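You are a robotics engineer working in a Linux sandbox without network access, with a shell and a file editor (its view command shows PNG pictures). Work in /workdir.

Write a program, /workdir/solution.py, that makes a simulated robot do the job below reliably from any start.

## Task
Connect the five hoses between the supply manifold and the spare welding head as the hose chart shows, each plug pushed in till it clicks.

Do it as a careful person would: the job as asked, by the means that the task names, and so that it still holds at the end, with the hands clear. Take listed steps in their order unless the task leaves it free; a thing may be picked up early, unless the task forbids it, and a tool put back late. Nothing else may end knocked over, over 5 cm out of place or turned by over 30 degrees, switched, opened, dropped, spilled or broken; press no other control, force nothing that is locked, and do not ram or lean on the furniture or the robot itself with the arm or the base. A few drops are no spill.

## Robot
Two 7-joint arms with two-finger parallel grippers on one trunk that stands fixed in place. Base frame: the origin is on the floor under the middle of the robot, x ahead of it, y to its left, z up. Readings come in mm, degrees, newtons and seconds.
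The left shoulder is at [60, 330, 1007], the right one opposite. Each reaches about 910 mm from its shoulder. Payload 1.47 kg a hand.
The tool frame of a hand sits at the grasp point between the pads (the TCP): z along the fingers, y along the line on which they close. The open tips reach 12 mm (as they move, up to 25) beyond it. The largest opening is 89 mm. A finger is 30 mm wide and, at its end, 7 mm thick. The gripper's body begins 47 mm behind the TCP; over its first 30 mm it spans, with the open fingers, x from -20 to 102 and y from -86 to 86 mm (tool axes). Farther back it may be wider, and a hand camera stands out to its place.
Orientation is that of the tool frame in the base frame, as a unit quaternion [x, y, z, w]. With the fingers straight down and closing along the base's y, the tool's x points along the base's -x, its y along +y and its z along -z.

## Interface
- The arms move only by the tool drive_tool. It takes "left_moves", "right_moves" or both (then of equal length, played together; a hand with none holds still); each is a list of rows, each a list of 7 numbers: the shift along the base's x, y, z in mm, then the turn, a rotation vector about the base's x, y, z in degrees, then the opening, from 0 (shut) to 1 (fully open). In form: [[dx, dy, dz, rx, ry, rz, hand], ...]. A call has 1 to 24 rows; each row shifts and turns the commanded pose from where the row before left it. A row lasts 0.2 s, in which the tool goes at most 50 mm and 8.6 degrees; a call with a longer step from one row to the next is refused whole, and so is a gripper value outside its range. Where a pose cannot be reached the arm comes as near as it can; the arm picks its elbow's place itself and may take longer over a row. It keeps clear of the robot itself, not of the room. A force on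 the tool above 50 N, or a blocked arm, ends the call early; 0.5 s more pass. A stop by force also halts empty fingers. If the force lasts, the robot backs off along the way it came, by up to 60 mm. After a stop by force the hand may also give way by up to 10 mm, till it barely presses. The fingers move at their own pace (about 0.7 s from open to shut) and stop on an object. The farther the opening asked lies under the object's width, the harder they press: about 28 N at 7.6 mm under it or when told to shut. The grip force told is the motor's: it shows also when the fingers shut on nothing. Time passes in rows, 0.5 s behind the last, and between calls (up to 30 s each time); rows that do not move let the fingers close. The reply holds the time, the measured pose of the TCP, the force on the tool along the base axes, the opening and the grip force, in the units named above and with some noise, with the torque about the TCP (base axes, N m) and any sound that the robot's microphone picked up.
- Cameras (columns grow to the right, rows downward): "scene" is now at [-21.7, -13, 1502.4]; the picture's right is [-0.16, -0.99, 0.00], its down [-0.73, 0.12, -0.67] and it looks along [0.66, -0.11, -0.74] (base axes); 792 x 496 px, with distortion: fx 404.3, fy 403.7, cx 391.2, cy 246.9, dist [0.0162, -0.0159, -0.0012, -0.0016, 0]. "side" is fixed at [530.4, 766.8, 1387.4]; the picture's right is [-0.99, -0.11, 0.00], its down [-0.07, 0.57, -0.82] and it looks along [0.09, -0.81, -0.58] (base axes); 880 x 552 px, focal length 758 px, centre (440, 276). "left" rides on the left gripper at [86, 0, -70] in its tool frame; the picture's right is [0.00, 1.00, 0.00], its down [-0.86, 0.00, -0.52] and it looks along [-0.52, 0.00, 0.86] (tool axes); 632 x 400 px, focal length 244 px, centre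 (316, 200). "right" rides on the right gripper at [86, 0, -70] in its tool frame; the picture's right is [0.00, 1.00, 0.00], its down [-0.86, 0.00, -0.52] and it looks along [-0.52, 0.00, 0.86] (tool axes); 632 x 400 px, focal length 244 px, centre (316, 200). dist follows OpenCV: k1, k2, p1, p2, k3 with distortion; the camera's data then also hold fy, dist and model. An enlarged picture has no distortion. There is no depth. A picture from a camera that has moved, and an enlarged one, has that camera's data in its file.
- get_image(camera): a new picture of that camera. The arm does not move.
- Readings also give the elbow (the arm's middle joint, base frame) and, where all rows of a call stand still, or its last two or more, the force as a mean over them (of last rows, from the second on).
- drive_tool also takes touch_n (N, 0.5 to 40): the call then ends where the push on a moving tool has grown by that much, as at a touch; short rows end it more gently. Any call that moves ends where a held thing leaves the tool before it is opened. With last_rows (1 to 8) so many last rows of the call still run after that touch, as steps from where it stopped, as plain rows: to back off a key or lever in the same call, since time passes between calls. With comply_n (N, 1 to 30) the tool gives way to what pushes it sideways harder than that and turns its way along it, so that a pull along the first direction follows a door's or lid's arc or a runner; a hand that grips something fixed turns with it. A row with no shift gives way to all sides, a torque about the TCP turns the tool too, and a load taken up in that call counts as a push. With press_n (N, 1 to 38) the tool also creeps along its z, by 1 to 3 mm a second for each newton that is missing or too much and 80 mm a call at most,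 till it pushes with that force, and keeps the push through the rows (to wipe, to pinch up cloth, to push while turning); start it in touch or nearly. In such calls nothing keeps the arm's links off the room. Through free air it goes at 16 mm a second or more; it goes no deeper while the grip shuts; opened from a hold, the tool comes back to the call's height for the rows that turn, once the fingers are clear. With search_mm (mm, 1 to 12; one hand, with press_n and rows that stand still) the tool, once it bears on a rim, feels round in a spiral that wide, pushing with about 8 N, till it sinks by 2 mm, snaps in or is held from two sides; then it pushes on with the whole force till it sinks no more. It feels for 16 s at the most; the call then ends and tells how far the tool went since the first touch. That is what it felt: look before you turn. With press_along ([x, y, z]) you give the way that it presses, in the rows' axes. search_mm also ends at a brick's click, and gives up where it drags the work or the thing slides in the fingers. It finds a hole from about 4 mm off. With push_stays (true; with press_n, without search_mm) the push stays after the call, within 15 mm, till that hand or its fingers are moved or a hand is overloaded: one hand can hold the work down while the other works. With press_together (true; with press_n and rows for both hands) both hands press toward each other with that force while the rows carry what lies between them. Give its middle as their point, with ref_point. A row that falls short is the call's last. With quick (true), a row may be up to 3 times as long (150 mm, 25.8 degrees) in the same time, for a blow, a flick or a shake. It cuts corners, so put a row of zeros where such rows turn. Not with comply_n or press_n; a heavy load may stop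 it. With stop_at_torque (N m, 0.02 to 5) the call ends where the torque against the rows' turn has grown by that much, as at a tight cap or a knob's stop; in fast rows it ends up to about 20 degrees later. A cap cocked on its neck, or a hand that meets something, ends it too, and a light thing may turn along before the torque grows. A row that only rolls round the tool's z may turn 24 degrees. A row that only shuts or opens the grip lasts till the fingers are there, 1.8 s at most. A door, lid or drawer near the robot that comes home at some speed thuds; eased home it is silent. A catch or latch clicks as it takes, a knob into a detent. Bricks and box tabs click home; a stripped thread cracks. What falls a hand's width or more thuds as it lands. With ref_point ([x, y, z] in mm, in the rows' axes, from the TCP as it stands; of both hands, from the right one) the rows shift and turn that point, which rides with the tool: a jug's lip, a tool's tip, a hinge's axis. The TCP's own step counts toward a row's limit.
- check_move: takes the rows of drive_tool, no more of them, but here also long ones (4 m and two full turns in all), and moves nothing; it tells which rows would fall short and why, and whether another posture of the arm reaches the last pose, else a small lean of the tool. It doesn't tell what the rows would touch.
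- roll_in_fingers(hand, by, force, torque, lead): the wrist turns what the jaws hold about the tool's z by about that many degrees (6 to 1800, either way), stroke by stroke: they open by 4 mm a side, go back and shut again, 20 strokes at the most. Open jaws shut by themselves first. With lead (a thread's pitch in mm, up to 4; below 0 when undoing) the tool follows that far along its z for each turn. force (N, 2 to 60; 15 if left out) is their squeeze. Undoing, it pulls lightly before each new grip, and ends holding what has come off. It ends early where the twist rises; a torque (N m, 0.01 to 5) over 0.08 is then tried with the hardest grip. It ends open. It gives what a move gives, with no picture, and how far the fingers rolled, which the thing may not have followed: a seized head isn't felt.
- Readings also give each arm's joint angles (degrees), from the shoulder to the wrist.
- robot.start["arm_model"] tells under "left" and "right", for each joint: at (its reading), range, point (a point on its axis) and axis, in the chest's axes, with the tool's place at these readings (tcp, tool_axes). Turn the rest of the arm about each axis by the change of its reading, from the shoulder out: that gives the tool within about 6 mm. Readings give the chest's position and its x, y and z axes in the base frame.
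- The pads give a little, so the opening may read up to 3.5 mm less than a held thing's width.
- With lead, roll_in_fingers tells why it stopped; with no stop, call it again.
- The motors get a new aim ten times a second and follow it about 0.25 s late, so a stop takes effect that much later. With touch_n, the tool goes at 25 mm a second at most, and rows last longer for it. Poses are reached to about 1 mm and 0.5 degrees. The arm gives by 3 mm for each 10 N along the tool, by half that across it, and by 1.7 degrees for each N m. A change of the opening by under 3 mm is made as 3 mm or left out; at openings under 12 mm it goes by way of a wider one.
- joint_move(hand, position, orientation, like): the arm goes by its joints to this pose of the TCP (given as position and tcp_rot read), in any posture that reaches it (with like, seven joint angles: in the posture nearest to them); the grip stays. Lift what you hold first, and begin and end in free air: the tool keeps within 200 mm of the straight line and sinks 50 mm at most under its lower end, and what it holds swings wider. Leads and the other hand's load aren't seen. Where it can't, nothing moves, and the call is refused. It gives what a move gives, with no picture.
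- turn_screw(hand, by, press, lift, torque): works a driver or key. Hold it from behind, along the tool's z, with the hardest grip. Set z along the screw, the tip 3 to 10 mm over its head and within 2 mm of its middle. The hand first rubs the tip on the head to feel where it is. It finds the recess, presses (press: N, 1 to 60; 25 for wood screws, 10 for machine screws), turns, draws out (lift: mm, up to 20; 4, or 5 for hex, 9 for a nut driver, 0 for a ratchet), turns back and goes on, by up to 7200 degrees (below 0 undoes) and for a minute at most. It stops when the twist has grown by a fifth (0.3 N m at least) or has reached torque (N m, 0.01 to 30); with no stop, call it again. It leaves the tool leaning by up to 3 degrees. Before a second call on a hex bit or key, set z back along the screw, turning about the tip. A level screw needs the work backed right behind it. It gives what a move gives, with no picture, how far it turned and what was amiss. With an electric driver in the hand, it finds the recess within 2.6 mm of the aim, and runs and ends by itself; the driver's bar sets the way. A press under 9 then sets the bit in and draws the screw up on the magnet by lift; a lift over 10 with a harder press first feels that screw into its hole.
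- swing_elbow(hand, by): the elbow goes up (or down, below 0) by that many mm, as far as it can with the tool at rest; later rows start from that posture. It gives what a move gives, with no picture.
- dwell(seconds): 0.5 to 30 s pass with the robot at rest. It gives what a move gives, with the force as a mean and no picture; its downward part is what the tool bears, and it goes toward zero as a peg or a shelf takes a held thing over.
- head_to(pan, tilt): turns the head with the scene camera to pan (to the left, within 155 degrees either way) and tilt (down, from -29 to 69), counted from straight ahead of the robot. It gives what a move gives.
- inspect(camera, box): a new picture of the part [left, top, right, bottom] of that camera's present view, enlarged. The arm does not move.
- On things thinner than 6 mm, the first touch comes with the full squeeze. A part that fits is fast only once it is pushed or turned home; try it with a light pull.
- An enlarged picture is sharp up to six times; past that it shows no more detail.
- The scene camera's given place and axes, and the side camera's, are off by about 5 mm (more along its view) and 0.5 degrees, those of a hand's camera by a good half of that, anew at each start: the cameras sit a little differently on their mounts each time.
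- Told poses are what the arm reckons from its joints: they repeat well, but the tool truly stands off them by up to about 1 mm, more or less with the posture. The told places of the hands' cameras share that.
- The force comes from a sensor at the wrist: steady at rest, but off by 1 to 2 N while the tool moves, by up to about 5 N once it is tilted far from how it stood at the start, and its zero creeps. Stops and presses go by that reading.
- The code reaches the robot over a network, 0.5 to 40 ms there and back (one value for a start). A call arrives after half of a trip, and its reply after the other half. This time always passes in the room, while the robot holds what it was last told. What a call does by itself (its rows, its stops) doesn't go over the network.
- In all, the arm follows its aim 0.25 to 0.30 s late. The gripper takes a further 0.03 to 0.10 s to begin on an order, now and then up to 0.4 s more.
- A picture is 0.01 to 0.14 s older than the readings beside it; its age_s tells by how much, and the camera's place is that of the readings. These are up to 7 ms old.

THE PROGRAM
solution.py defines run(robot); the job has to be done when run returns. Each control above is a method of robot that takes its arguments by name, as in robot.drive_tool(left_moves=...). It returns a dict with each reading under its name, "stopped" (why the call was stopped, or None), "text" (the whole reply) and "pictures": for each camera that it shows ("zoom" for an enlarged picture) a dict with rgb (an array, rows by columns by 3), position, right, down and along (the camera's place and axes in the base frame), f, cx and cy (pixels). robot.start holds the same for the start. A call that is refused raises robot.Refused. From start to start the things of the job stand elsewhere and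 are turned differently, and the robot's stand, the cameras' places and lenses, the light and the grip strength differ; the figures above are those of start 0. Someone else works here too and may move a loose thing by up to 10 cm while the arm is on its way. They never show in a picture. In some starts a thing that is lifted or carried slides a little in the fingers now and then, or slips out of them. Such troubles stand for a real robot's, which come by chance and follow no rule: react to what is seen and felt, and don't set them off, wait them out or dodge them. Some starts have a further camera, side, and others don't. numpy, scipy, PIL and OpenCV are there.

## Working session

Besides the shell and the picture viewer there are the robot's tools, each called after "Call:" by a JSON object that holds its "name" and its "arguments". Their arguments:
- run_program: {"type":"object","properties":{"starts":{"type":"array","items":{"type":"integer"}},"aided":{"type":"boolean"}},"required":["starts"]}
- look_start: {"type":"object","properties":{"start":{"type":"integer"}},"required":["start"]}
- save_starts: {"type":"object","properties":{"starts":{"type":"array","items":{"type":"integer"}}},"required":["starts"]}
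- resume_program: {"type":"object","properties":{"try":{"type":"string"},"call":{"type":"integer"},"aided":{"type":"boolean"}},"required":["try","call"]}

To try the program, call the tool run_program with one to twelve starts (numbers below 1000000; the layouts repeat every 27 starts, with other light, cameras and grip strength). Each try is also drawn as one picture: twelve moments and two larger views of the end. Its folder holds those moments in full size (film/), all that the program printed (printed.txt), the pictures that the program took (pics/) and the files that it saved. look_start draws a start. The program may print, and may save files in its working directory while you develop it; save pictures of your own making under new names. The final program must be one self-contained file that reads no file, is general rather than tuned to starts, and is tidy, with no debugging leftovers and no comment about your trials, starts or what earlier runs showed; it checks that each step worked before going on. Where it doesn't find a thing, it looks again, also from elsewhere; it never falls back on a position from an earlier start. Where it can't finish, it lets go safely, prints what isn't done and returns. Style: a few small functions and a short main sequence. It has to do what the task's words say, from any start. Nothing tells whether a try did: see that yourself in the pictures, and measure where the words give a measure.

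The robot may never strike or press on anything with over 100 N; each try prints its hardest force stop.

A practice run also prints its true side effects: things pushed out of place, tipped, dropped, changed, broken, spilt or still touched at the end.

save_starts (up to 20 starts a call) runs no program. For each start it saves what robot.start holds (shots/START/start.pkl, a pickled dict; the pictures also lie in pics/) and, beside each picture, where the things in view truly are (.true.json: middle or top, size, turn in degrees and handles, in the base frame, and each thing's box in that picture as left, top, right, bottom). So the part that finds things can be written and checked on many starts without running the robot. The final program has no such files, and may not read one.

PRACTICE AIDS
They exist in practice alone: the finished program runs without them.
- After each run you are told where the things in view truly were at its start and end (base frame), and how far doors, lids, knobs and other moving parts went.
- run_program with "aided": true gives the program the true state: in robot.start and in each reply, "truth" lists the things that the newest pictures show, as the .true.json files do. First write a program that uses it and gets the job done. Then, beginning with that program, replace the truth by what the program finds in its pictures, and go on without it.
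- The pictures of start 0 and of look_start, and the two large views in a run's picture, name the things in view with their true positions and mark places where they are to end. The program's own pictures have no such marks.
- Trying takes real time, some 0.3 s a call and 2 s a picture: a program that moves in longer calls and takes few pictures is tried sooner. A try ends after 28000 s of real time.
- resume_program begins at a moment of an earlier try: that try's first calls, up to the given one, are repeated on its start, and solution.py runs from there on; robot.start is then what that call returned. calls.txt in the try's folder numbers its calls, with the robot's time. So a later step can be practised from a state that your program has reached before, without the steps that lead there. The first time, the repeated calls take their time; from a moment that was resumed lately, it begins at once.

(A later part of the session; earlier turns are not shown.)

```bash
cd /workdir && ls && wc -l parts/* && cat parts/10_base.py
```

```text
__pycache__
build.sh
exp.py
explib.py
geo.py
old
parts
pics
runs
shots
solution.py
start0
tmp
tools_m.py
  208 parts/10_base.py
   66 parts/20_ports.py
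   73 parts/30_plugs.py
   83 parts/40_arm.py
  117 parts/50_cell.py
  225 parts/60_steps.py
   55 parts/90_dev.py
  827 total
"""Connect the five hoses between the welding head and the supply manifold.

For every hose end, one hand takes the plug off the table by its sleeve, feels it into its port and pushes till it
clicks. A plug that lies badly is first drawn into the open by its hose.
Lengths are in mm and angles in degrees, in the base frame unless said otherwise.
"""
from collections import namedtuple
from contextlib import suppress
from itertools import product

import cv2
import numpy as np
from scipy import ndimage
from scipy.optimize import least_squares
from scipy.spatial.transform import Rotation

# The left hand serves the welding head, the right hand the manifold. Ports are listed from left to right.
PORT_LABELS = {"left": ["NOZZLE", "COOL IN", "COOL OUT", "PURGE", "CROSS JET"],
               "right": ["WATER OUT", "WATER BACK", "ARGON", "JET AIR", "DRY AIR"]}
CHART = {"blue": {"left": "COOL IN", "right": "WATER OUT"},
         "red": {"left": "COOL OUT", "right": "WATER BACK"},
         "green": {"left": "NOZZLE", "right": "ARGON"},
         "yellow": {"left": "CROSS JET", "right": "JET AIR"},
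         "white": {"left": "PURGE", "right": "DRY AIR"}}
SIDE = {"left": 1, "right": -1}
SHOULDER = {"left": np.array([60, 330, 1007]), "right": np.array([60, -330, 1007])}

TABLE_Z = 740
TABLE_BROWN = np.array([95.0, 68.0, 54.0])
PORT_Z = TABLE_Z + 58
PORT_STEPS = 48 * np.arange(2, -3, -1)
HOSE_WIDTH, SLEEVE_WIDTH, SLEEVE_LENGTH, TIP_LENGTH = 6, 14, 28, 14
X, Y, Z = np.eye(3)

# Boxes round the solid parts of each block, from the mouth of its middle port: (inward, left, up).
SOLIDS = {"left": [((8, -131, -40), (82, 131, 42)), ((10, 131, -38), (80, 220, 38)), ((22, -186, -26), (68, -131, 24))],
          "right": [((8, -135, -40), (100, 135, 42))]}

# Grids of points on the fingers, the knuckles and the camera of a hand, from its fingertips, in the tool's axes.
HAND_OUTLINE = [([-16, 0, 16], range(-45, 46, 15), [-50]), ([-25, 0, 34], range(-63, 64, 21), [-65, -90]),
                ([55, 80, 108], [-20, 20], [-80])]

FULL_OPEN, GRIP_OPEN = 89, 25
FINGER_WIDTH, FINGER_REACH = 30, 25  # the latter of the nearly shut fingertips beyond the TCP
WRIST_BEHIND, WRIST_ASIDE, ARM_LENGTH = 247, 76, 635  # the wrist from the TCP, and at most from the shoulder
CAMERA_MOUNT = np.array([86.0, 0.0, -70.0])
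REST_POSTURE = [-20, -32, -6, 140, -3, 71, -25]
TILTS = (12, 25)  # of the fingers on a level plug: the first holds better, the second reaches farther

DRAG_COST = 6
WAIT = {"blue": 0, "red": 0, "yellow": 0, "white": 10, "green": 20}  # hoses that span other ports go on later
MAX_TRIES = 22

Block = namedtuple("Block", "mouths axis")  # of the five ports, and the way into them
Plug = namedtuple("Plug", "centre axis score")  # middle of the sleeve, direction of the tip
Spot = namedtuple("Spot", "cost colour hand tips rotation plug port", defaults=[None, None])  # no port: a grip to drag


class Setback(Exception):
    """A step did not work; the hands let go and the job goes on from a new look."""


# ---------------------------------------------------------------- geometry

def unit(v):
    return v / np.linalg.norm(v, axis=-1, keepdims=True)


def dot(a, b):
    return (a * b).sum(-1, keepdims=True)


def turn(axis, degrees):
    return Rotation.from_rotvec(axis * degrees, degrees=True)


def heading(degrees):
    a = np.radians(degrees)
    return np.stack([np.cos(a), np.sin(a), 0 * a], -1)


def bearing(v):
    return np.degrees(np.arctan2(v[..., 1], v[..., 0]))


def nearest_turn(degrees, to):
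    return degrees + 360 * round((to - degrees) / 360)


def grid(*ranges):
    return np.stack(np.meshgrid(*ranges, indexing="ij"), -1).astype(float)


def level_patch(centre, half_x, half_y, step=2):
    return centre + grid(np.arange(-half_x, half_x + 1, step), np.arange(-half_y, half_y + 1, step), [0])[:, :, 0]


def around(centre, axis, offsets, normal=Z):
    """Points at (along, across) offsets from each centre, in the plane of its axis square to the normal."""
    across = unit(np.cross(normal, axis))
    offsets = np.reshape(offsets, (-1, 2))
    return centre[..., None, :] + axis[..., None, :] * offsets[:, :1] + across[..., None, :] * offsets[:, 1:]


def tool(azimuth=0, tilt=0, roll=0):
    """Fingers down with the hand camera towards the azimuth; tilt swings the fingertips that way too."""
    return turn(Z, azimuth) * turn(X, roll) * turn(Y, -tilt) * turn(X, 180)


def sleeve_grip(plug, tilt):
    """Place of the fingertips and turn of the tool on a lying plug; the front of the sleeve stays free."""
    azimuth, half = bearing(plug.axis), FINGER_WIDTH / 2 * heading(tilt)
    return plug.centre + (11 - half[0]) * heading(azimuth) + (half[1] - SLEEVE_WIDTH / 2) * Z, tool(azimuth, tilt)


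def tcp(tips, rotation):
    return tips - FINGER_REACH * rotation.apply(Z)


def reach_cost(hand, position, rotation):
    """Grows as the arm has to stretch for this pose of the TCP, without bound where it cannot."""
    fingers = rotation.apply(Z)
    wrist = position - WRIST_BEHIND * fingers - SHOULDER[hand]
    stretch = np.hypot(wrist @ fingers, np.linalg.norm(np.cross(wrist, fingers)) - WRIST_ASIDE)
    return max(0, 2 + (stretch - ARM_LENGTH) / 30) if stretch < ARM_LENGTH else np.inf


def wrist_azimuth(hand, position, rotation):
    """The azimuth of a pose as the wrist reaches it, and how far that is from the middle of the wrist's range."""
    middle = bearing(position - SHOULDER[hand]) - 22 * SIDE[hand]
    azimuth = nearest_turn(bearing(rotation.apply(X)), middle)
    return azimuth, abs(azimuth - middle)


def port_pose(hand, mouth, axis, held):
    """The pose that puts the tip of a held plug at a port's mouth; for a far port the hand rolls about the plug."""
    upright = tool(bearing(axis))
    upright = Rotation.align_vectors([axis], [upright.apply(held.axis)])[0] * upright
    for roll in (0, 10, 20, 30):
        rotation = turn(axis, -SIDE[hand] * roll) * upright
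        position = mouth - (SLEEVE_LENGTH / 2 + TIP_LENGTH) * axis - rotation.apply(held.centre)
        if reach_cost(hand, position, rotation) < 0.5:
            break
    return position, rotation


def to_tool(plug, position, rotation):
    return plug._replace(centre=rotation.inv().apply(plug.centre - position), axis=rotation.inv().apply(plug.axis))


def to_base(plug, position, rotation):
    return plug._replace(centre=position + rotation.apply(plug.centre), axis=rotation.apply(plug.axis))


# ---------------------------------------------------------------- pictures

def ramp(value, low, high):
    return np.clip((value - low) / (high - low), 0, 1)


def colour_layers(rgb, glare, spread):
    """How much each pixel of a balanced picture looks like each hose, any hose, bare metal and the table.

    Yellow fades where it is overexposed, so it spreads by some pixels into yellowish glare.
    """
    r, g, b = np.moveaxis(rgb, -1, 0)
    low, high = rgb.min(-1), rgb.max(-1)
    grey = ramp(b / (r + 10), 0.64, 0.78) * ramp(low / (high + 10), 0.55, 0.7)
    layers = {"blue": ramp((b - np.maximum(r, g)) / (b + 25), 0.1, 0.28),
              "green": ramp((g - np.maximum(r, b)) / (g + 25), 0.0, 0.18),
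              "red": ramp((r - g - 1.5 * abs(g - b)) / (r + 25), 0.15, 0.36),
              "yellow": ramp((g - b - 1.5 * abs(r - g)) / (r + 25), 0.06, 0.24)}
    layers["yellow"] = np.maximum(layers["yellow"], glare * ndimage.maximum_filter(layers["yellow"], spread))
    layers["white"] = grey * ramp(low, 65, 100) * (1 - layers["yellow"])
    hose = np.maximum.reduce(list(layers.values()))
    return {**layers, "hose": hose, "metal": grey * ramp(low, 35, 60),
            "table": ramp((r - b) / (r + 25), 0.12, 0.22) * (1 - hose)}


class Picture:
    """A picture whose layers are read at points in space."""

    def __init__(self, data, shift=0):
        self.origin = np.array(data["position"]) + shift
        self.axes = np.array([data["right"], data["down"], data["along"]])
        self.f, self.middle = data["f"], np.array([data["cx"], data["cy"]]) - 0.5
        rgb = cv2.GaussianBlur(np.asarray(data["rgb"], np.float32), (0, 0), 0.7)
        self.layers = dict(zip("rgb", np.moveaxis(rgb, -1, 0)))
        glare = ramp(rgb[..., 1], 235, 248) * ramp(rgb[..., 1] - rgb[..., 2], 4, 14)
        table = grid(np.arange(480, 760, 5), np.arange(-520, 520, 5), [TABLE_Z])
        seen = np.stack([self.read(channel, table) for channel in "rgb"], -1).reshape(-1, 3)
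        brown = seen[(seen[:, 0] > 1.25 * seen[:, 2] + 8) & (seen[:, 1] < 1.8 * seen[:, 2])]
        if len(brown) > 20:
            rgb *= TABLE_BROWN / np.median(brown, 0)
        self.layers.update(colour_layers(rgb, glare, int(12 * self.f / (self.origin[2] - TABLE_Z))))

    def pixel(self, points):
        local = (points - self.origin) @ self.axes.T
        return self.middle + self.f * local[..., :2] / np.maximum(local[..., 2:], 1e-3)

    def box(self, points):
        """The part of the picture that holds these points."""
        pixels = np.clip(self.pixel(points).reshape(-1, 2), 0, self.layers["r"].shape[::-1])
        return [int(value) for value in (*pixels.min(0), *pixels.max(0))]

    def read(self, layer, points):
        columns, rows = np.moveaxis(self.pixel(points), -1, 0)
        return ndimage.map_coordinates(self.layers[layer], [rows, columns], order=1)
```

```bash
cd /workdir && cat parts/20_ports.py parts/30_plugs.py
```

```text
def camera_error(picture, position, rotation, gap):
    """How far the hand camera sits from its told place (tool axes), from the outline of the open fingers."""
    inner, outer = gap / 2, gap / 2 + 7.5
    edges = [((15, y, 12), X) for y in np.linspace(inner + 2.5, outer - 1.5, 8)]
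    edges += [((x, inner, 10.5), -Y) for x in np.linspace(-12, 12, 8)]
    edges += [((15, outer, z), Y) for z in np.linspace(-6, 9, 8)]
    points, outward = (np.concatenate([part, np.multiply(part, [1, -1, 1])]) for part in zip(*edges))
    best = np.zeros(3)
    for step in (1.0, 0.25):
        errors = best + grid(*[np.arange(-9, 10) * step] * 3).reshape(-1, 3)
        inside, outside = (position + rotation.apply(points + side * outward) - rotation.apply(errors)[:, None]
                           for side in (-0.7 * step, 0.7 * step))
        contrast = np.log((picture.read("r", outside) + 10) / (picture.read("r", inside) + 10))
        best = errors[np.argmax(np.tanh(2 * contrast).sum(1))]
    return best


def find_row(pictures, side):
    """The rough middle of a row of five blue collars on one side of the table, or None."""
    points = grid(np.arange(600, 880, 1.5), side * np.arange(-130, 480, 1.5), [PORT_Z])[:, :, 0]
    blue, table = (np.max([picture.read(layer, points) for picture in pictures], 0) for layer in ("blue", "table"))
    spots = np.minimum(ndimage.gaussian_filter(blue, 2.5), 0.6) - ndimage.uniform_filter(blue, (5, 31))
    spots = ndimage.maximum_filter(spots - ndimage.uniform_filter(table, (9, 31)), 3)
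    rows = sum(np.roll(spots, round(step / 1.5), 1) for step in PORT_STEPS) * (side * points[..., 1] > 0)
    return points.reshape(-1, 3)[rows.argmax()] if rows.max() > 0.7 else None


def bore_likeness(picture, places):
    """How much each place looks like a port's mouth: a dark bore in a bright rim in a blue collar."""
    circle = heading(np.arange(0, 360, 20.0))[:, [2, 0, 1]]
    places = places[..., None, :]
    rim, bore, core = (picture.read("b", places + radius * circle) for radius in (5.0, 3.5, 1.5))
    contrast = np.tanh(np.log((rim + 20) / ((bore + core) / 2 + 20))).mean(-1)
    return contrast * ramp(picture.read("blue", places + 7 * circle).mean(-1), 0.1, 0.5)


def find_bores(picture, rough):
    """Lines of sight (port index, origin, direction) to the bores of the row near a rough middle."""
    rows = level_patch(rough, 36, 20, 1).reshape(-1, 1, 3) + PORT_STEPS[:, None] * Y
    row = rows[np.clip(bore_likeness(picture, rows), 0, 1).sum(1).argmax()]
    for index, place in enumerate(row):
        for step in (0.5, 0.08):
            places = place + grid([0], *[np.arange(-10, 11) * step] * 2).reshape(-1, 3)
            likeness = bore_likeness(picture, places)
            place = places[likeness.argmax()]
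        if likeness.max() > 0.3:
            yield index, picture.origin, unit(place - picture.origin)


def fit_ports(pictures, rough):
    """The block whose row of ports lies near a rough place, or None if too few bores are clear."""
    sights = [sight for picture in pictures for sight in find_bores(picture, rough)]
    if len({k for k, _, _ in sights}) < 3:
        return None
    index, origins, rays = (np.array(column) for column in zip(*sights))

    def mouths(row):
        return row[:3] + PORT_STEPS[:, None] * heading(row[3] + 90)

    def misses(row):
        return np.cross(mouths(row)[index] - origins, rays).ravel()

    fit = least_squares(misses, [*rough, 0], loss="cauchy", f_scale=0.4)
    return Block(mouths(fit.x), heading(fit.x[3]))


def find_plugs(pictures, colour, points, axes):
    """Plugs of a colour on a grid of points (2 mm apart in each level) and along any of the axes, best first."""
    blob = np.min([ndimage.gaussian_filter(picture.read(colour, points), 2.2, axes=(0, 1)) for picture in pictures], 0)
    peaks = points[(blob > 0.7) & (blob > ndimage.maximum_filter(blob, 5) - 0.03)
                   & (ndimage.uniform_filter(blob, 25, axes=(0, 1)) < 0.55)]
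    peaks = peaks[::len(peaks) * len(axes) // 100000 + 1]
    centres, axes = np.broadcast_arrays(peaks[:, None], axes)
    parts = [(colour, [-11, -6, 0, 6, 11], [-5.5, -5, 0, 5, 5.5], 0.6), (colour, [-8, 0, 8], [-10.5, 10.5], -0.35),
             ("metal", [19, 22, 25], [0], 0.15), ("metal", [-18], [0], 0.1), (colour, [-20, 20], [-7.5, 7.5], -0.25),
             (colour, [-27, -32, -37], [-1.5, 1.5], 0.2), (colour, [33, 38], [-1.5, 1.5], -0.2)]
    scores = np.mean([sum(weight * picture.read(layer, around(centres, axes, grid(along, across), picture.origin - centres)).mean(-1)
                          for layer, along, across, weight in parts) for picture in pictures], 0)
    plugs = []
    while scores.size and scores.max() > 0.72:
        i, j = np.unravel_index(scores.argmax(), scores.shape)
        plugs.append(Plug(centres[i, j], axes[i, j], scores[i, j]))
        scores[np.linalg.norm(peaks - peaks[i], axis=1) < 12] = 0
    return plugs


def fit_sleeve(pictures, colour, plug, gripped=False):
    """The plug moved till its sleeve fits the outline in the pictures; the score is the share of edges that agree.

    Fingers leave only the sleeve's front and its two rims in sight, so a gripped plug is shifted but not turned.
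    """
    sides = [(along, 7.03 * side, 0, 0, side) for along in np.linspace(10 if gripped else -11, 12.5, 7) for side in (1, -1)]
    rims = [(13.85 * end, across * side, np.sqrt(6.4 ** 2 - across ** 2), end, 0)
            for end, across in ((1, 5), (1, 5.5), (-1, 5.3), (-1, 2), (-1, 0.7)) for side in (1, -1)]
    along, aside, height, end, side = np.array(sides + rims).T[..., None]
    origins = np.array([picture.origin for picture in pictures])[:, None]
    centre, axis = plug.centre, plug.axis
    for reach, layers in ((6, [colour]), (3, [colour]), (1.2, "rgb"), (0.6, "rgb"), (0.6, "rgb")):
        across = unit(np.cross(origins - centre, axis))
        points, outward = centre + along * axis + aside * across, end * axis + side * across
        points = points + height * np.sign(dot(points - origins, outward)) * np.cross(axis, across)
        steps = np.arange(-reach, reach, 0.02)
        lines = points[:, :, None] + steps[:, None] * outward[:, :, None]
        profiles = [[picture.read(layer, line) for picture, line in zip(pictures, lines)] for layer in layers]
        slopes = ndimage.gaussian_filter1d(profiles, 8 * reach, order=1, mode="nearest")
        shifts = steps[(np.linalg.norm(slopes, axis=0) if layers == "rgb" else -slopes[0]).argmax(-1), None]
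        rays = unit(points - origins)
        normals = outward - dot(outward, rays) * rays
        effect = np.concatenate([normals, along / 14 * normals * (not gripped)], -1).reshape(-1, 6)
        wanted = (shifts * dot(outward, normals)).ravel()
        change = np.zeros(6)
        for strictness in range(8):
            weighted = effect.T / (1 + ((effect @ change - wanted) / reach * strictness) ** 2)
            change = np.linalg.solve(weighted @ effect + 0.01 * reach ** 2 * np.eye(6), weighted @ wanted)
        centre, axis = centre + change[:3], unit(axis + change[3:] / 14)
    return Plug(centre, axis, np.mean(abs(effect @ change - wanted) < 0.3))


def seat_gap(picture, colour, mouth, axis):
    """How far the plug in a port stands out from its seat, seen from above; None if the port is empty."""
    view = picture.origin - mouth
    backs = around(mouth - SLEEVE_LENGTH * axis, axis, grid(np.arange(-13, 3, 0.2), np.arange(-3, 3.1, 0.5)), view)
    body, inside, outside = (picture.read(colour, around(backs, axis, grid(along, [-5.7, 5.7]), view)).mean(-1)
                             for along in ([6, 11, 16, 21], [0.3, 0.7, 1.5, 3], [-0.3, -0.7, -1.5, -3]))
    scores = body * (inside - outside)
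    return (mouth - backs[scores.argmax()]) @ axis - SLEEVE_LENGTH if scores.max() > 0.3 else None


def find_hose(picture, colour, points):
    """Places on a grid of points (2 mm apart) where the hose lies free, each with its direction."""
    ridge = ndimage.gaussian_filter(picture.read(colour, points), 1.5)
    crest = (ridge == ndimage.maximum_filter(ridge, (1, 5))) | (ridge == ndimage.maximum_filter(ridge, (5, 1)))
    centres, ways = np.broadcast_arrays(points[crest & (ridge > 0.45) & (ridge < 0.95), None], heading(np.arange(0, 180, 7.5)))
    scores = (picture.read(colour, around(centres, ways, grid(np.arange(-12, 13, 4), [-2, 2]))).mean(-1)
              * picture.read("table", around(centres, ways, grid([-10, 0, 10], [-11, 11]))).mean(-1))
    pieces = np.flatnonzero(scores.max(1, initial=0) > 0.6)
    return [(centres[i, 0], ways[i, scores[i].argmax()]) for i in pieces[::len(pieces) // 60 + 1]]
```

```bash
cd /workdir && cat parts/40_arm.py parts/50_cell.py
```

```text
# ---------------------------------------------------------------- one arm

class Arm:
    """Moves, grip and camera of one hand. Its azimuth counts on through whole turns of the wrist."""

    def __init__(self, robot, name):
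        self.robot, self.name, self.side = robot, name, SIDE[name]
        self.opening, self.camera_error = FULL_OPEN, np.zeros(3)
        self.azimuth = self.side * robot.start[name + "_joint angles"][6]
        self.note(robot.start)
        self.first_view = Picture(robot.start["pictures"][name]), self.position, self.rotation

    def note(self, reply):
        self.position = np.array(reply[self.name + "_position"])
        self.rotation = Rotation.from_quat(reply[self.name + "_tcp_rot"])
        self.gap = reply[self.name + "_finger_gap"]
        self.joints = np.array(reply[self.name + "_joint angles"])
        self.azimuth = nearest_turn(bearing(self.rotation.apply(X)), self.azimuth)

    def drive(self, shifts, turns=None, **options):
        """Play rows of shifts and turns; returns the last reply, which tells of any stop."""
        turns = np.zeros_like(shifts) if turns is None else turns
        rows = np.c_[shifts, turns, np.full(len(shifts), self.opening / FULL_OPEN)].tolist()
        for first in range(0, len(rows), 24):
            reply = self.robot.drive_tool(**{self.name + "_moves": rows[first:first + 24]}, **options)
            self.note(reply)
            if reply["stopped"]:
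                break
        return reply

    def move(self, position, rotation=None, step=40, slack=6, **options):
        """Go straight to a pose, the wrist turning the way that its range allows; a stop or a miss is a setback."""
        if rotation is None:
            rotation, azimuth = self.rotation, self.azimuth
        else:
            azimuth = wrist_azimuth(self.name, position, rotation)[0]
        lean = turn(Z, -self.azimuth) * self.rotation
        swing = (turn(Z, -azimuth) * rotation * lean.inv()).as_rotvec(degrees=True)
        spin, shift = azimuth - self.azimuth, position - self.position
        count = int(max(np.linalg.norm(shift) / step, (abs(spin) + np.linalg.norm(swing)) / min(7, step / 2))) + 1
        parts = np.linspace(0, 1, count + 1)[:, None]
        poses = turn(Z, self.azimuth + parts * spin) * turn(swing, parts) * lean
        turns = (poses[1:] * poses[:-1].inv()).as_rotvec(degrees=True)
        reply = self.drive(np.tile(shift / count, (count, 1)), turns, **options)
        if reply["stopped"] or np.linalg.norm(position - self.position) > slack:
            raise Setback(f"the {self.name} hand did not arrive ({reply['stopped'] or 'out of reach'})")

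    def carry(self, position, rotation=None):
        """Move with a hose or a plug in the fingers, stopping where it catches."""
        self.move(position, rotation, step=10, touch_n=7)
        if self.gap < 3:
            raise Setback(f"the hose slipped from the {self.name} hand")

    def grip(self, opening):
        self.opening = opening
        self.drive(np.zeros((1, 3)))

    def release(self):
        self.grip(GRIP_OPEN)
        self.move(self.position - 80 * self.rotation.apply(Z), step=20, slack=np.inf)

    def park(self):
        """Rise clear of the work and go where the head camera sees the whole table."""
        if self.position[2] < 890:
            self.move(np.r_[self.position[:2], 900], step=25, slack=np.inf)
        self.move(np.array([340, 480 * self.side, 1000]), tool(), slack=np.inf)
        if abs(self.joints - REST_POSTURE).max() > 45:
            with suppress(self.robot.Refused):
                self.note(self.robot.joint_move(hand=self.name, position=self.position.tolist(),
                                                orientation=tool().as_quat().tolist(), like=REST_POSTURE))
                self.azimuth = 0

    def look(self, points=None):
        """A picture from the hand camera, enlarged round the points if there are any."""
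        if points is None:
            data = self.robot.get_image(camera=self.name)["pictures"][self.name]
        else:
            picture, position, rotation = self.first_view
            box = picture.box(position + (rotation * self.rotation.inv()).apply(points.reshape(-1, 3) - self.position))
            data = self.robot.inspect(camera=self.name, box=box)["pictures"]["zoom"]
        return Picture(data, self.rotation.apply(self.camera_error))


# ---------------------------------------------------------------- the table and where to grip

class Bench:
    """The two blocks, which ports are filled, and the search for places to grip."""

    def __init__(self, blocks):
        self.blocks = blocks
        self.outline = np.concatenate([grid(*part).reshape(-1, 3) for part in HAND_OUTLINE])
        self.filled = set()  # (colour, block) of the ports that have their plug in them
        self.tried = []  # spots that have not led to a connection

    def port(self, colour, side):
        block = self.blocks[side]
        return block.mouths[PORT_LABELS[side].index(CHART[colour][side])], block.axis

    def open_sides(self, colour):
        return [side for side in SIDE if (colour, side) not in self.filled]

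    def solid(self, points, margin):
        """Whether any of the points lies in a block or in a connected plug."""
        boxes = [(block.mouths[2], block.axis, box) for side, block in self.blocks.items() for box in SOLIDS[side]]
        boxes += [(*self.port(*end), ((-40, -7, -7), (8, 7, 7))) for end in self.filled]
        for origin, axis, (low, high) in boxes:
            local = (points - origin) @ np.array([axis, [-axis[1], axis[0], 0], Z]).T
            if ((local > np.subtract(low, margin)) & (local < np.add(high, margin))).all(-1).any():
                return True
        return False

    def hidden(self, picture, point):
        return self.solid(point + np.arange(0, 200, 3)[:, None] * unit(picture.origin - point), 2)

    def pose_cost(self, hand, tips, rotation):
        """What it costs the arm and the wrist to put the fingertips there; infinite if the hand has no room."""
        position = tcp(tips, rotation)
        if self.solid(tips + rotation.apply(self.outline), 5):
            return np.inf
        return reach_cost(hand, position, rotation) + max(0, wrist_azimuth(hand, position, rotation)[1] - 140) / 20

    def port_cost(self, colour, side, hand, tilt):
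        tips, rotation = sleeve_grip(Plug(0 * X, X, 1), tilt)
        held = to_tool(Plug(0 * X, X, 1), tcp(tips, rotation), rotation)
        return reach_cost(hand, *port_pose(hand, *self.port(colour, side), held)) + (side != hand)

    def hands(self, colour):
        """The hands that reach all open ports of a hose."""
        return [hand for hand in SIDE
                if all(self.port_cost(colour, side, hand, TILTS[-1]) < np.inf for side in self.open_sides(colour))]

    def rate(self, picture, colour, hand, tips, rotation, width):
        """The spot for gripping something of that width, dearer where other things lie under the fingers."""
        across = np.outer([1, -1], np.linspace(width / 2 + 4, GRIP_OPEN / 2 + 9, 4)).ravel()
        pads = around(np.r_[tips[:2], TABLE_Z + 3], unit(rotation.apply(X) * [1, 1, 0]), grid(np.arange(-18, 19, 3), across))
        clutter = np.maximum(picture.read("hose", pads), picture.read("metal", pads)).mean()
        repeats = sum(3 if np.linalg.norm(spot.tips - tips) < 30 else 0.7 for spot in self.tried if spot.colour == colour)
        cost = 30 * clutter + 8 * (1 - picture.read("table", pads).mean()) + repeats + self.pose_cost(hand, tips, rotation)
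        return Spot(cost, colour, hand, tips, rotation)

    def sleeve_spots(self, picture, colour, plugs):
        """Grips on loose plugs, each with the port to take it to."""
        for plug, hand, tilt in product(plugs, self.hands(colour), TILTS):
            spot = self.rate(picture, colour, hand, *sleeve_grip(plug, tilt), SLEEVE_WIDTH)
            for side in self.open_sides(colour):
                cost = spot.cost + self.port_cost(colour, side, hand, tilt) + tilt / 15 + 10 * max(0, 1 - plug.score)
                yield spot._replace(cost=cost, plug=plug, port=side)

    def drag_spots(self, picture, colour, plugs, pieces):
        """Grips on the hose, best a little behind a plug; near a block the hand leans back."""
        fixed = [self.port(*end)[0] for end in self.filled if end[0] == colour]
        drags = sum(spot.colour == colour and spot.port is None for spot in self.tried)
        for point, way in pieces:
            misses = [np.linalg.norm(plug.centre - 70 * plug.axis - point) for plug in plugs]
            plug = plugs[np.argmin(misses)] if min(misses, default=np.inf) < 35 else None
            extra = DRAG_COST + 2 * drags + min([200, *misses]) / 50 \
                + sum(max(0, 200 - np.linalg.norm(point - mouth)) / 15 for mouth in fixed)
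            for hand, azimuth in product(SIDE, bearing(way) + np.array([0, 180])):
                for lean in (0, 8, 15):
                    rotation = turn(Y, -lean) * tool(azimuth)
                    tips = np.r_[point[:2], TABLE_Z + abs(rotation.as_matrix()[2, :2]) @ [FINGER_WIDTH / 2, GRIP_OPEN / 2 + 7]]
                    if self.pose_cost(hand, tips, rotation) < np.inf:
                        spot = self.rate(picture, colour, hand, tips, rotation, HOSE_WIDTH)
                        yield spot._replace(cost=spot.cost + extra + (lean / 10) ** 2, plug=plug)
                        break

    def spots(self, pictures, colour, area):
        plugs = [[plug for plug in find_plugs([picture], colour, area + 7 * Z, heading(np.arange(0, 360, 7.5)))
                  if not self.hidden(picture, plug.centre)] for picture in pictures]
        found = [spot for picture, seen in zip(pictures, plugs) for spot in self.sleeve_spots(picture, colour, seen)]
        if min([spot.cost for spot in found], default=np.inf) > DRAG_COST:
            for picture in pictures:
                pieces = [piece for piece in find_hose(picture, colour, area + 3 * Z) if not self.hidden(picture, piece[0])]
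                found += self.drag_spots(picture, colour, sum(plugs, []), pieces)
        return [spot for spot in found if spot.cost < np.inf]

    def best_spot(self, pictures):
        """The cheapest spot on the hoses still to do, a hose that is half done first; None if there is none."""
        area = level_patch(np.array([660, 0, TABLE_Z]), 220, 560)
        spots = [spot for colour in CHART if self.open_sides(colour) for spot in self.spots(pictures, colour, area)]
        return min(spots, key=lambda spot: spot.cost + WAIT[spot.colour] + 6 * len(self.open_sides(spot.colour)), default=None)

    def open_place(self, pictures, spot):
        """Where to put the fingertips and how to turn them so that the dragged plug lies free and within reach."""
        plug = spot.plug or Plug(np.r_[spot.tips[:2], TABLE_Z + 7], X, 0)
        hands, azimuth = self.hands(spot.colour), bearing(spot.rotation.apply(X))
        choices = []
        for place in grid(np.arange(570, 651, 20), np.arange(-440, 441, 20), [TABLE_Z + 7]).reshape(-1, 3):
            distance = np.linalg.norm(place - plug.centre)
            free = np.max([picture.read("table", level_patch(place, 36, 36, 4)) for picture in pictures], 0).mean()
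            for spin in (0, -45, 45, -90, 90) if spot.plug else (0,):
                tips, rotation = place + turn(Z, spin).apply(spot.tips - plug.centre), tool(azimuth + spin)
                grip = sleeve_grip(Plug(place, turn(Z, spin).apply(plug.axis), 0), TILTS[-1])
                cost = distance / 60 + 4 * (distance < 60) + 20 * (1 - free) + abs(spin) / 45 + max(0, 540 - tips[0]) / 8 \
                    + min(self.pose_cost(spot.hand, tips, rotation), 20) \
                    + min([20] + [self.pose_cost(hand, *grip) for hand in hands]) * bool(spot.plug)
                choices.append((cost, tips, rotation))
        return min(choices, key=lambda choice: choice[0])[1:]
```

```bash
cd /workdir && cat parts/60_steps.py parts/90_dev.py build.sh
```

```text
# ---------------------------------------------------------------- steps

def scene_pictures(robot, boxes, shifts):
    return [Picture(robot.inspect(camera="scene", box=box)["pictures"]["zoom"], shift) for box, shift in zip(boxes, shifts)]


def look_down(arm, camera, points=None):
    """Put the hand camera at a place, looking straight down past the open fingers, and take a picture."""
    rotation, arm.opening = tool(0, 30), FULL_OPEN
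    arm.move(camera - rotation.apply(CAMERA_MOUNT), rotation, slack=np.inf)
    return arm.look(points)


def measure_block(arm, scene):
    """Calibrate the hand camera on the fingers and find the ports on this hand's side; None if they are not seen."""
    rough = find_row(scene, arm.side)
    for x, y in ((600, 200), (640, 280), (560, 120)):
        picture = look_down(arm, np.array([x, y * arm.side, PORT_Z + 230]))
        arm.camera_error = camera_error(picture, arm.position, arm.rotation, arm.gap)
        rough = find_row([picture], arm.side) if rough is None else rough
        if rough is None:
            continue
        pictures = [look_down(arm, rough + [-105, aside, 175], level_patch(rough, 40, 125, 5)) for aside in (-50, 50)]
        block, rough = fit_ports(pictures, rough), None
        if block is not None:
            return block
    return None


def confirm_spot(bench, arm, spot):
    """Look at a spot from straight above; returns the best grip that this hand has near it."""
    centre = np.r_[spot.tips[:2], TABLE_Z]
    picture = look_down(arm, np.array([max(centre[0], 560), centre[1], TABLE_Z + 250]))
    near = [seen for seen in bench.spots([picture], spot.colour, level_patch(centre, 150, 200))
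            if seen.hand == spot.hand and seen.cost < spot.cost + 6]
    if not near:
        raise Setback(f"no place to grip the {spot.colour} hose where it was seen")
    return min(near, key=lambda seen: seen.cost + np.linalg.norm(seen.tips - spot.tips) / 50)


def measure_plug(arm, spot):
    """Find a loose plug in space from two places above it, with the hand turned as it will grip."""
    rough = spot.plug
    across = np.cross(Z, rough.axis)
    across *= np.sign(across @ (SHOULDER[arm.name] - rough.centre))
    arm.opening, pictures = FULL_OPEN, []
    for aside in (100, 0):
        arm.move(tcp(spot.tips, spot.rotation) + 115 * Z - 30 * rough.axis + aside * across, spot.rotation, slack=np.inf)
        pictures.append(arm.look(level_patch(rough.centre, 50, 50, 10) + [[[[0, 0, 0]]], [[[0, 0, 30]]]]))
    space = rough.centre + grid(np.arange(-30, 31, 2), np.arange(-30, 31, 2), np.arange(-3, 46, 3))
    angles = grid(np.arange(-15, 46, 15), bearing(rough.axis) + np.arange(-15, 16, 7.5)).reshape(-1, 2)
    plugs = find_plugs(pictures, spot.colour, space, Rotation.from_euler("yz", angles, degrees=True).apply(X))
    plug = fit_sleeve(pictures, spot.colour, min(plugs, key=lambda plug: np.linalg.norm(plug.centre - rough.centre), default=rough))
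    if plug.score < 0.5 or plug.axis @ rough.axis < 0.8:
        raise Setback(f"the {spot.colour} plug is not where it was seen")
    return plug


def lower_fingers(arm, tips, rotation):
    """Bring the half open fingers down to a place, or onto the table if they meet it there."""
    position = tcp(tips, rotation)
    arm.opening = GRIP_OPEN
    arm.move(np.r_[position[:2], TABLE_Z + 130], rotation)
    arm.move(position + 45 * Z, rotation, step=20, touch_n=7)
    way = position + 4 * Z - arm.position
    arm.drive(np.r_[np.tile(way / 12, (12, 1)), np.tile(-0.7 * Z, (12, 1))], touch_n=4)
    if arm.position[2] > position[2] + 4.5:
        raise Setback(f"something lies under the {arm.name} hand")


def take_plug(arm, spot):
    """Grip a loose plug by its sleeve; returns the plug in the tool's axes."""
    plug = measure_plug(arm, spot)
    lying = plug._replace(centre=np.r_[plug.centre[:2], max(plug.centre[2] - 3, TABLE_Z + SLEEVE_WIDTH / 2)])
    lower_fingers(arm, *sleeve_grip(lying, np.degrees(np.arccos(-spot.rotation.apply(Z)[2]))))
    arm.grip(0)
    if not 12 < arm.gap < 15.5:
        raise Setback(f"the fingers closed to {arm.gap} mm instead of on the {spot.colour} plug")
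    held = to_tool(plug, arm.position, arm.rotation)
    return Plug(held.centre * [1, 0, 1], unit(held.axis * [1, 0, 1]), held.score)


def drag_hose(arm, spot, tips, rotation):
    """Grip the hose at a spot and lay it down with the fingertips at another place."""
    lower_fingers(arm, spot.tips, spot.rotation)
    arm.move(arm.position - 9 * abs(spot.rotation.apply(Y)[2]) * Z)  # the lower finger of a leaning hand rises as it shuts
    arm.grip(0)
    if not 3.5 < arm.gap < 13:
        raise Setback(f"the fingers closed to {arm.gap} mm instead of on the {spot.colour} hose")
    position = np.r_[tips[:2], TABLE_Z + FINGER_REACH]
    arm.carry(arm.position + 25 * Z)
    arm.carry(position + 25 * Z, rotation)
    arm.carry(position + 10 * Z)


def recheck_plug(arm, colour, held):
    """Where the plug sits in the fingers now, in the tool's axes."""
    was = to_base(held, arm.position, arm.rotation)
    seen = fit_sleeve([arm.look(level_patch(was.centre, 26, 26))], colour, was, gripped=True)
    if seen.score < 0.5 or arm.gap < 11:
        raise Setback(f"the {colour} plug is not seen in the fingers")
    return to_tool(seen, arm.position, arm.rotation)


def enter_port(arm, colour, held, mouth, axis):
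    """Carry the plug to its port and feel its tip in."""
    position, rotation = port_pose(arm.name, mouth, axis, held)
    arm.carry(np.r_[min(arm.position[0], position[0] - 20), arm.position[1], arm.position[2] + 25])
    arm.carry(np.r_[arm.position[:2], position[2] + 40])
    arm.carry(position - 25 * axis + 50 * Z, rotation)
    arm.carry(position - 20 * axis, rotation)
    for _ in range(3):
        held = recheck_plug(arm, colour, held)
        position = mouth - (SLEEVE_LENGTH / 2 + TIP_LENGTH) * axis - rotation.apply(held.centre)
        arm.move(position - 6 * axis, rotation, step=5)
        arm.move(position - 2 * axis, rotation, step=2)
        arm.drive(np.tile(axis, (14, 1)), touch_n=9)
        if (arm.position - position) @ axis < 3.5:
            arm.drive(np.zeros((2, 3)), press_n=12, search_mm=5, press_along=axis.tolist())
        offset = arm.position - position
        if offset @ axis > 3.5 and np.linalg.norm(np.cross(offset, axis)) < 7:
            return
        arm.move(arm.position - 20 * axis, step=5)
    raise Setback(f"the {colour} plug does not find its port")


def push_home(arm, axis):
    """Push the plug on and tell whether it clicked. The push leans upwards since the wrist bends down under it."""
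    return "snap" in arm.drive(np.zeros((12, 3)), press_n=30, press_along=unit(axis + 0.3 * Z).tolist())["text"]


def seat_plugs(bench, arm, colours):
    """Look at these ports from above, note which are filled, and push in the plugs that stand out."""
    block = bench.blocks[arm.name]
    for last_look in (False, False, True):
        picture = look_down(arm, block.mouths[2] - 30 * block.axis + 200 * Z, level_patch(block.mouths[2] - 20 * X, 35, 115, 5))
        gaps = {colour: seat_gap(picture, colour, *bench.port(colour, arm.name)) for colour in colours}
        bench.filled -= {(colour, arm.name) for colour in colours}
        bench.filled |= {(colour, arm.name) for colour in colours if gaps[colour] is not None}
        loose = [colour for colour in colours if (gaps[colour] or 0) > (2.7 if last_look else 1.5)]
        if last_look or not loose:
            arm.park()
            return loose
        for colour in loose:
            mouth, axis = bench.port(colour, arm.name)
            rotation = tool(bearing(axis), TILTS[0])
            ferrule = tcp(mouth - (gaps[colour] + SLEEVE_LENGTH + 17) * axis - 9 * Z, rotation)
            arm.opening = GRIP_OPEN
            arm.move(ferrule + 50 * Z, rotation, step=25)
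            arm.move(ferrule, step=8)
            arm.grip(0)
            if arm.gap > 7:
                push_home(arm, axis)
            arm.release()


def let_go(arm):
    """Lay down what the hand holds, clear of the blocks, and park it."""
    if arm.opening == 0 and arm.gap > 3 and arm.position[2] > TABLE_Z + 45:
        place = np.array([np.clip(arm.position[0], 580, 630), arm.position[1], TABLE_Z + 38])
        with suppress(Setback):
            arm.carry(np.r_[place[:2], arm.position[2]], tool(arm.azimuth, TILTS[-1]))
            arm.carry(place)
    with suppress(Setback):
        if arm.opening == 0:
            arm.release()
        arm.park()


def work_on(bench, arms, spot, scene):
    """Connect the plug at a spot, or drag its hose to a better place."""
    arm, colour = arms[spot.hand], spot.colour
    bench.tried.append(spot)
    spot = bench.tried[-1] = confirm_spot(bench, arm, spot)
    if spot.port is None:
        drag_hose(arm, spot, *bench.open_place(scene, spot))
        let_go(arm)
        return
    mouth, axis = bench.port(colour, spot.port)
    enter_port(arm, colour, take_plug(arm, spot), mouth, axis)
    clicked = push_home(arm, axis)
    bench.filled.add((colour, spot.port))
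    bench.tried = [earlier for earlier in bench.tried if earlier.colour != colour]
    arm.release()
    arm.park()
    if not clicked:
        seat_plugs(bench, arms[spot.port], [colour])


def run(robot):
    arms = {hand: Arm(robot, hand) for hand in SIDE}
    for arm in arms.values():
        arm.park()
    robot.head_to(pan=0, tilt=50)
    view = Picture(robot.get_image(camera="scene")["pictures"]["scene"])
    boxes = [view.box(level_patch(np.array([660, 260 * side, TABLE_Z]), 220, 320, 20)) for side in SIDE.values()]
    scene = scene_pictures(robot, boxes, [0, 0])
    blocks, shifts = {}, []
    for hand, arm in arms.items():
        blocks[hand] = measure_block(arm, scene)
        arm.park()
        if blocks[hand] is None:
            print(f"not done: no hose is connected, since the ports on the {hand} are not seen")
            return
        seen = fit_ports(scene, blocks[hand].mouths[2])
        shifts.append(0 if seen is None else blocks[hand].mouths[2] - seen.mouths[2])
    bench = Bench(blocks)
    for _ in range(MAX_TRIES):
        try:
            scene = scene_pictures(robot, boxes, shifts)
            spot = bench.best_spot(scene)
            if spot is not None:
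                work_on(bench, arms, spot, scene)
            elif not any([seat_plugs(bench, arm, CHART) for arm in arms.values()]) and len(bench.filled) == 2 * len(CHART):
                print("all five hoses are connected")
                return
        except (Setback, robot.Refused) as setback:
            print("setback:", setback)
            for arm in arms.values():
                let_go(arm)
    for colour in CHART:
        for side in bench.open_sides(colour):
            print(f"not done: {colour} hose to {CHART[colour][side]}")


# ======== dev logging ========
import time as _time, builtins as _b
np.set_printoptions(precision=2, suppress=True, linewidth=200)
_T0 = _time.time(); _N = [0]; _CLK = [0]; _P = [0]; _F = open('log.txt', 'w'); _TR = [[]]
def print(*a):
    _b.print(*a, file=_F, flush=True)
    if str(a[0]).startswith(('END', 'all five')): _b.print(*a)
def _fmt(v):
    if isinstance(v, Plug): return 'Plug(%s yaw%.1f pitch%.1f %.2f)' % (v.centre.round(1), bearing(v.axis), np.degrees(np.arcsin(v.axis[2])), v.score)
    if isinstance(v, Spot): return 'Spot(%.1f %s %s->%s %s az%.0f tilt%.0f %s)' % (v.cost, v.colour, v.hand, v.port or 'DRAG', v.tips[:2].round(), bearing(v.rotation.apply(X)), np.degrees(np.arccos(min(1, -v.rotation.apply(Z)[2]))), _fmt(v.plug))
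    if isinstance(v, Block): return 'Block(%s yaw %.2f)' % (v.mouths[2], bearing(v.axis))
    if isinstance(v, Rotation): return 'az%.0f' % bearing(v.apply(X))
    if isinstance(v, (list, tuple)): return '[' + ', '.join(map(_fmt, v)) + ']'
    return str(v)
def _log(*a): print('  #%d t%.0f' % (_N[0], _CLK[0]), *a)
def _wrap(owner, name):
    f = getattr(owner, name) if owner else globals()[name]
    def g(*a, **k):
        r = f(*a, **k); extra = ''
        if name == 'fit_sleeve' and _TR[0]:
            t = min(_TR[0], key=lambda t: np.linalg.norm(np.array(t['centre']) - r.centre))
            extra = 'ERR %s tilt %s' % ((r.centre + 6 * r.axis - t['centre']).round(1), t.get('tilt'))
        _log(name, '->', _fmt(r), extra); return r
    setattr(owner, name, g) if owner else globals().__setitem__(name, g)
for _n in 'camera_error fit_ports confirm_spot fit_sleeve take_plug recheck_plug push_home seat_gap'.split(): _wrap(None, _n)
_wrap(Bench, 'best_spot'); _wrap(Bench, 'open_place')
class _Robot:
    def __init__(s, r): s.r = r; s.start = r.start
    def __getattr__(s, n):
        if n == 'Refused': return s.r.Refused
        def f(**k):
            try: r = getattr(s.r, n)(**k)
            except s.r.Refused as e:
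                _log('REFUSED', n, e); raise
            _N[0] += 1; _CLK[0] = r.get('clock', _CLK[0])
            extra = [l[:110].replace('the force on the tool changed by as much as was asked','TOUCH') for l in r['text'].split('\n') if l and not l.startswith(('left_', 'right_', 'chest', 'head pan', 'clock', 'left joints', 'right joints'))]
            if any('heard' in e and 'snap' not in e for e in extra): _log('SOUND', extra)
            if n == 'drive_tool':
                h = 'left' if 'left_moves' in k else 'right'; rows = np.array(k[h + '_moves'])
                print('      .%d t%.0f %s n%d d%s %s-> %s F%s gap%.1f q%s %s' % (_N[0], _CLK[0], h[0], len(rows), rows[:, :3].sum(0).round(1), 'T%s ' % k['touch_n'] if 'touch_n' in k else 'P%s ' % k['press_n'] if 'press_n' in k else '',
                      r[h + '_position'], r[h + '_contact_force'], r[h + '_finger_gap'], np.round(r[h + '_joint angles']).astype(int).tolist(), extra or ''))
            elif n == 'joint_move':
                print('      .%d t%.0f joint_move %s q%s %s' % (_N[0], _CLK[0], k['hand'], np.round(r[k['hand'] + '_joint angles']).astype(int).tolist(), extra or ''))
            else:
                _TR[0] = [t for t in r.get('truth', []) if t['name'].endswith('plug')]
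                T = [(t['name'][0], t['centre'], t.get('tilt')) for t in _TR[0] if abs(t['centre'][2] - 747) > 3 and not (t['centre'][0] == 718 and t['centre'][2] == 798)]
                print('      .%d %s %s' % (_N[0], n, k.get('camera')), 'p%d' % _P[0] if n in ('inspect', 'get_image') else '', T or '')
                _P[0] += n in ('inspect', 'get_image')
            return r
        return f
_run = run
def run(robot):
    _run(_Robot(robot)); print('END calls', _N[0], 'clock', _CLK[0], 'real', round(_time.time() - _T0))
#!/bin/bash
cd /workdir
if [ "$1" = final ]; then cat parts/[0-8]*.py > solution.py; else cat parts/[0-9]*.py > solution.py; fi
python3 -m py_compile solution.py && wc -l solution.py
```

```bash
cd /workdir && sed -i 's/np.linspace(width \/ 2 + 4, GRIP_OPEN/np.linspace(width \/ 2 + 6, GRIP_OPEN/' parts/50_cell.py && ./build.sh && echo "MAX_TRIES = 4" >> solution.py && cat tmp/off.py
```

```text
827 solution.py
import sys;sys.path.insert(0,'/workdir')
import glob,json
from geo import load
from tools_m import montage
for f in sorted(glob.glob('/workdir/parts/[0-8]*.py')): exec(compile(open(f).read(),f,'exec'))
PAL={'blue':(255,80,0),'green':(0,220,0),'red':(0,0,255),'yellow':(0,230,230),'white':(255,255,255)}
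def paint(p):
    o=sum(p.layers[k][...,None]*np.array(v) for k,v in PAL.items())
    return np.clip(o,0,255).astype(np.uint8)
def truth(s):
    T=[]
    for f in glob.glob(f'/workdir/shots/{s}/pics/*.true.json'):
        for t in json.load(open(f))['things']:
            if t['name'].endswith('plug') and (t['name'].split()[0],t['centre']) not in T: T.append((t['name'].split()[0],t['centre']))
    return T
def handpic(f,e=None):
    c=load(f);p=Picture(c)
    loc=np.array([[0,1,0],[-.8557,0,-.5174],[-.5174,0,.8557]])
    R=Rotation.from_matrix(p.axes.T@loc);pos=p.origin-R.apply([86,0,-70])
    if e is None: e=camera_error(p,pos,R,88.7)
    p.origin=p.origin+R.apply(e);p.rgb=c['rgb']
    return p,e
def rectify(p,P):
    return np.stack([p.read(k,P) for k in 'bgr'],-1).astype(np.uint8)
def drawplug(im,p,pl,col=(255,0,255),k=1):
    q=p.pixel(around(pl.centre,pl.axis,[(14,7),(-14,7),(-14,-7),(14,-7),(14,7),(14,0),(28,0)]))*k
    cv2.polylines(im,[(q*16).astype(np.int32)],False,col,1,cv2.LINE_AA,4)
    cv2.putText(im,'%.2f'%pl.score,tuple(int(v) for v in q[-1]),0,.4,(255,255,255))
def drawpath(im,p,P,col=(0,0,0)):
    cv2.polylines(im,[(p.pixel(P)*16).astype(np.int32)],False,col,1,cv2.LINE_AA,4)
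def pics(run):
    import re
    fs=[f[:-4] for f in glob.glob(f'/workdir/runs/{run}/pics/*.png') if '/000_' not in f]
    return sorted(fs,key=lambda f:int(f.split('/')[-1].split('_')[0]))
```

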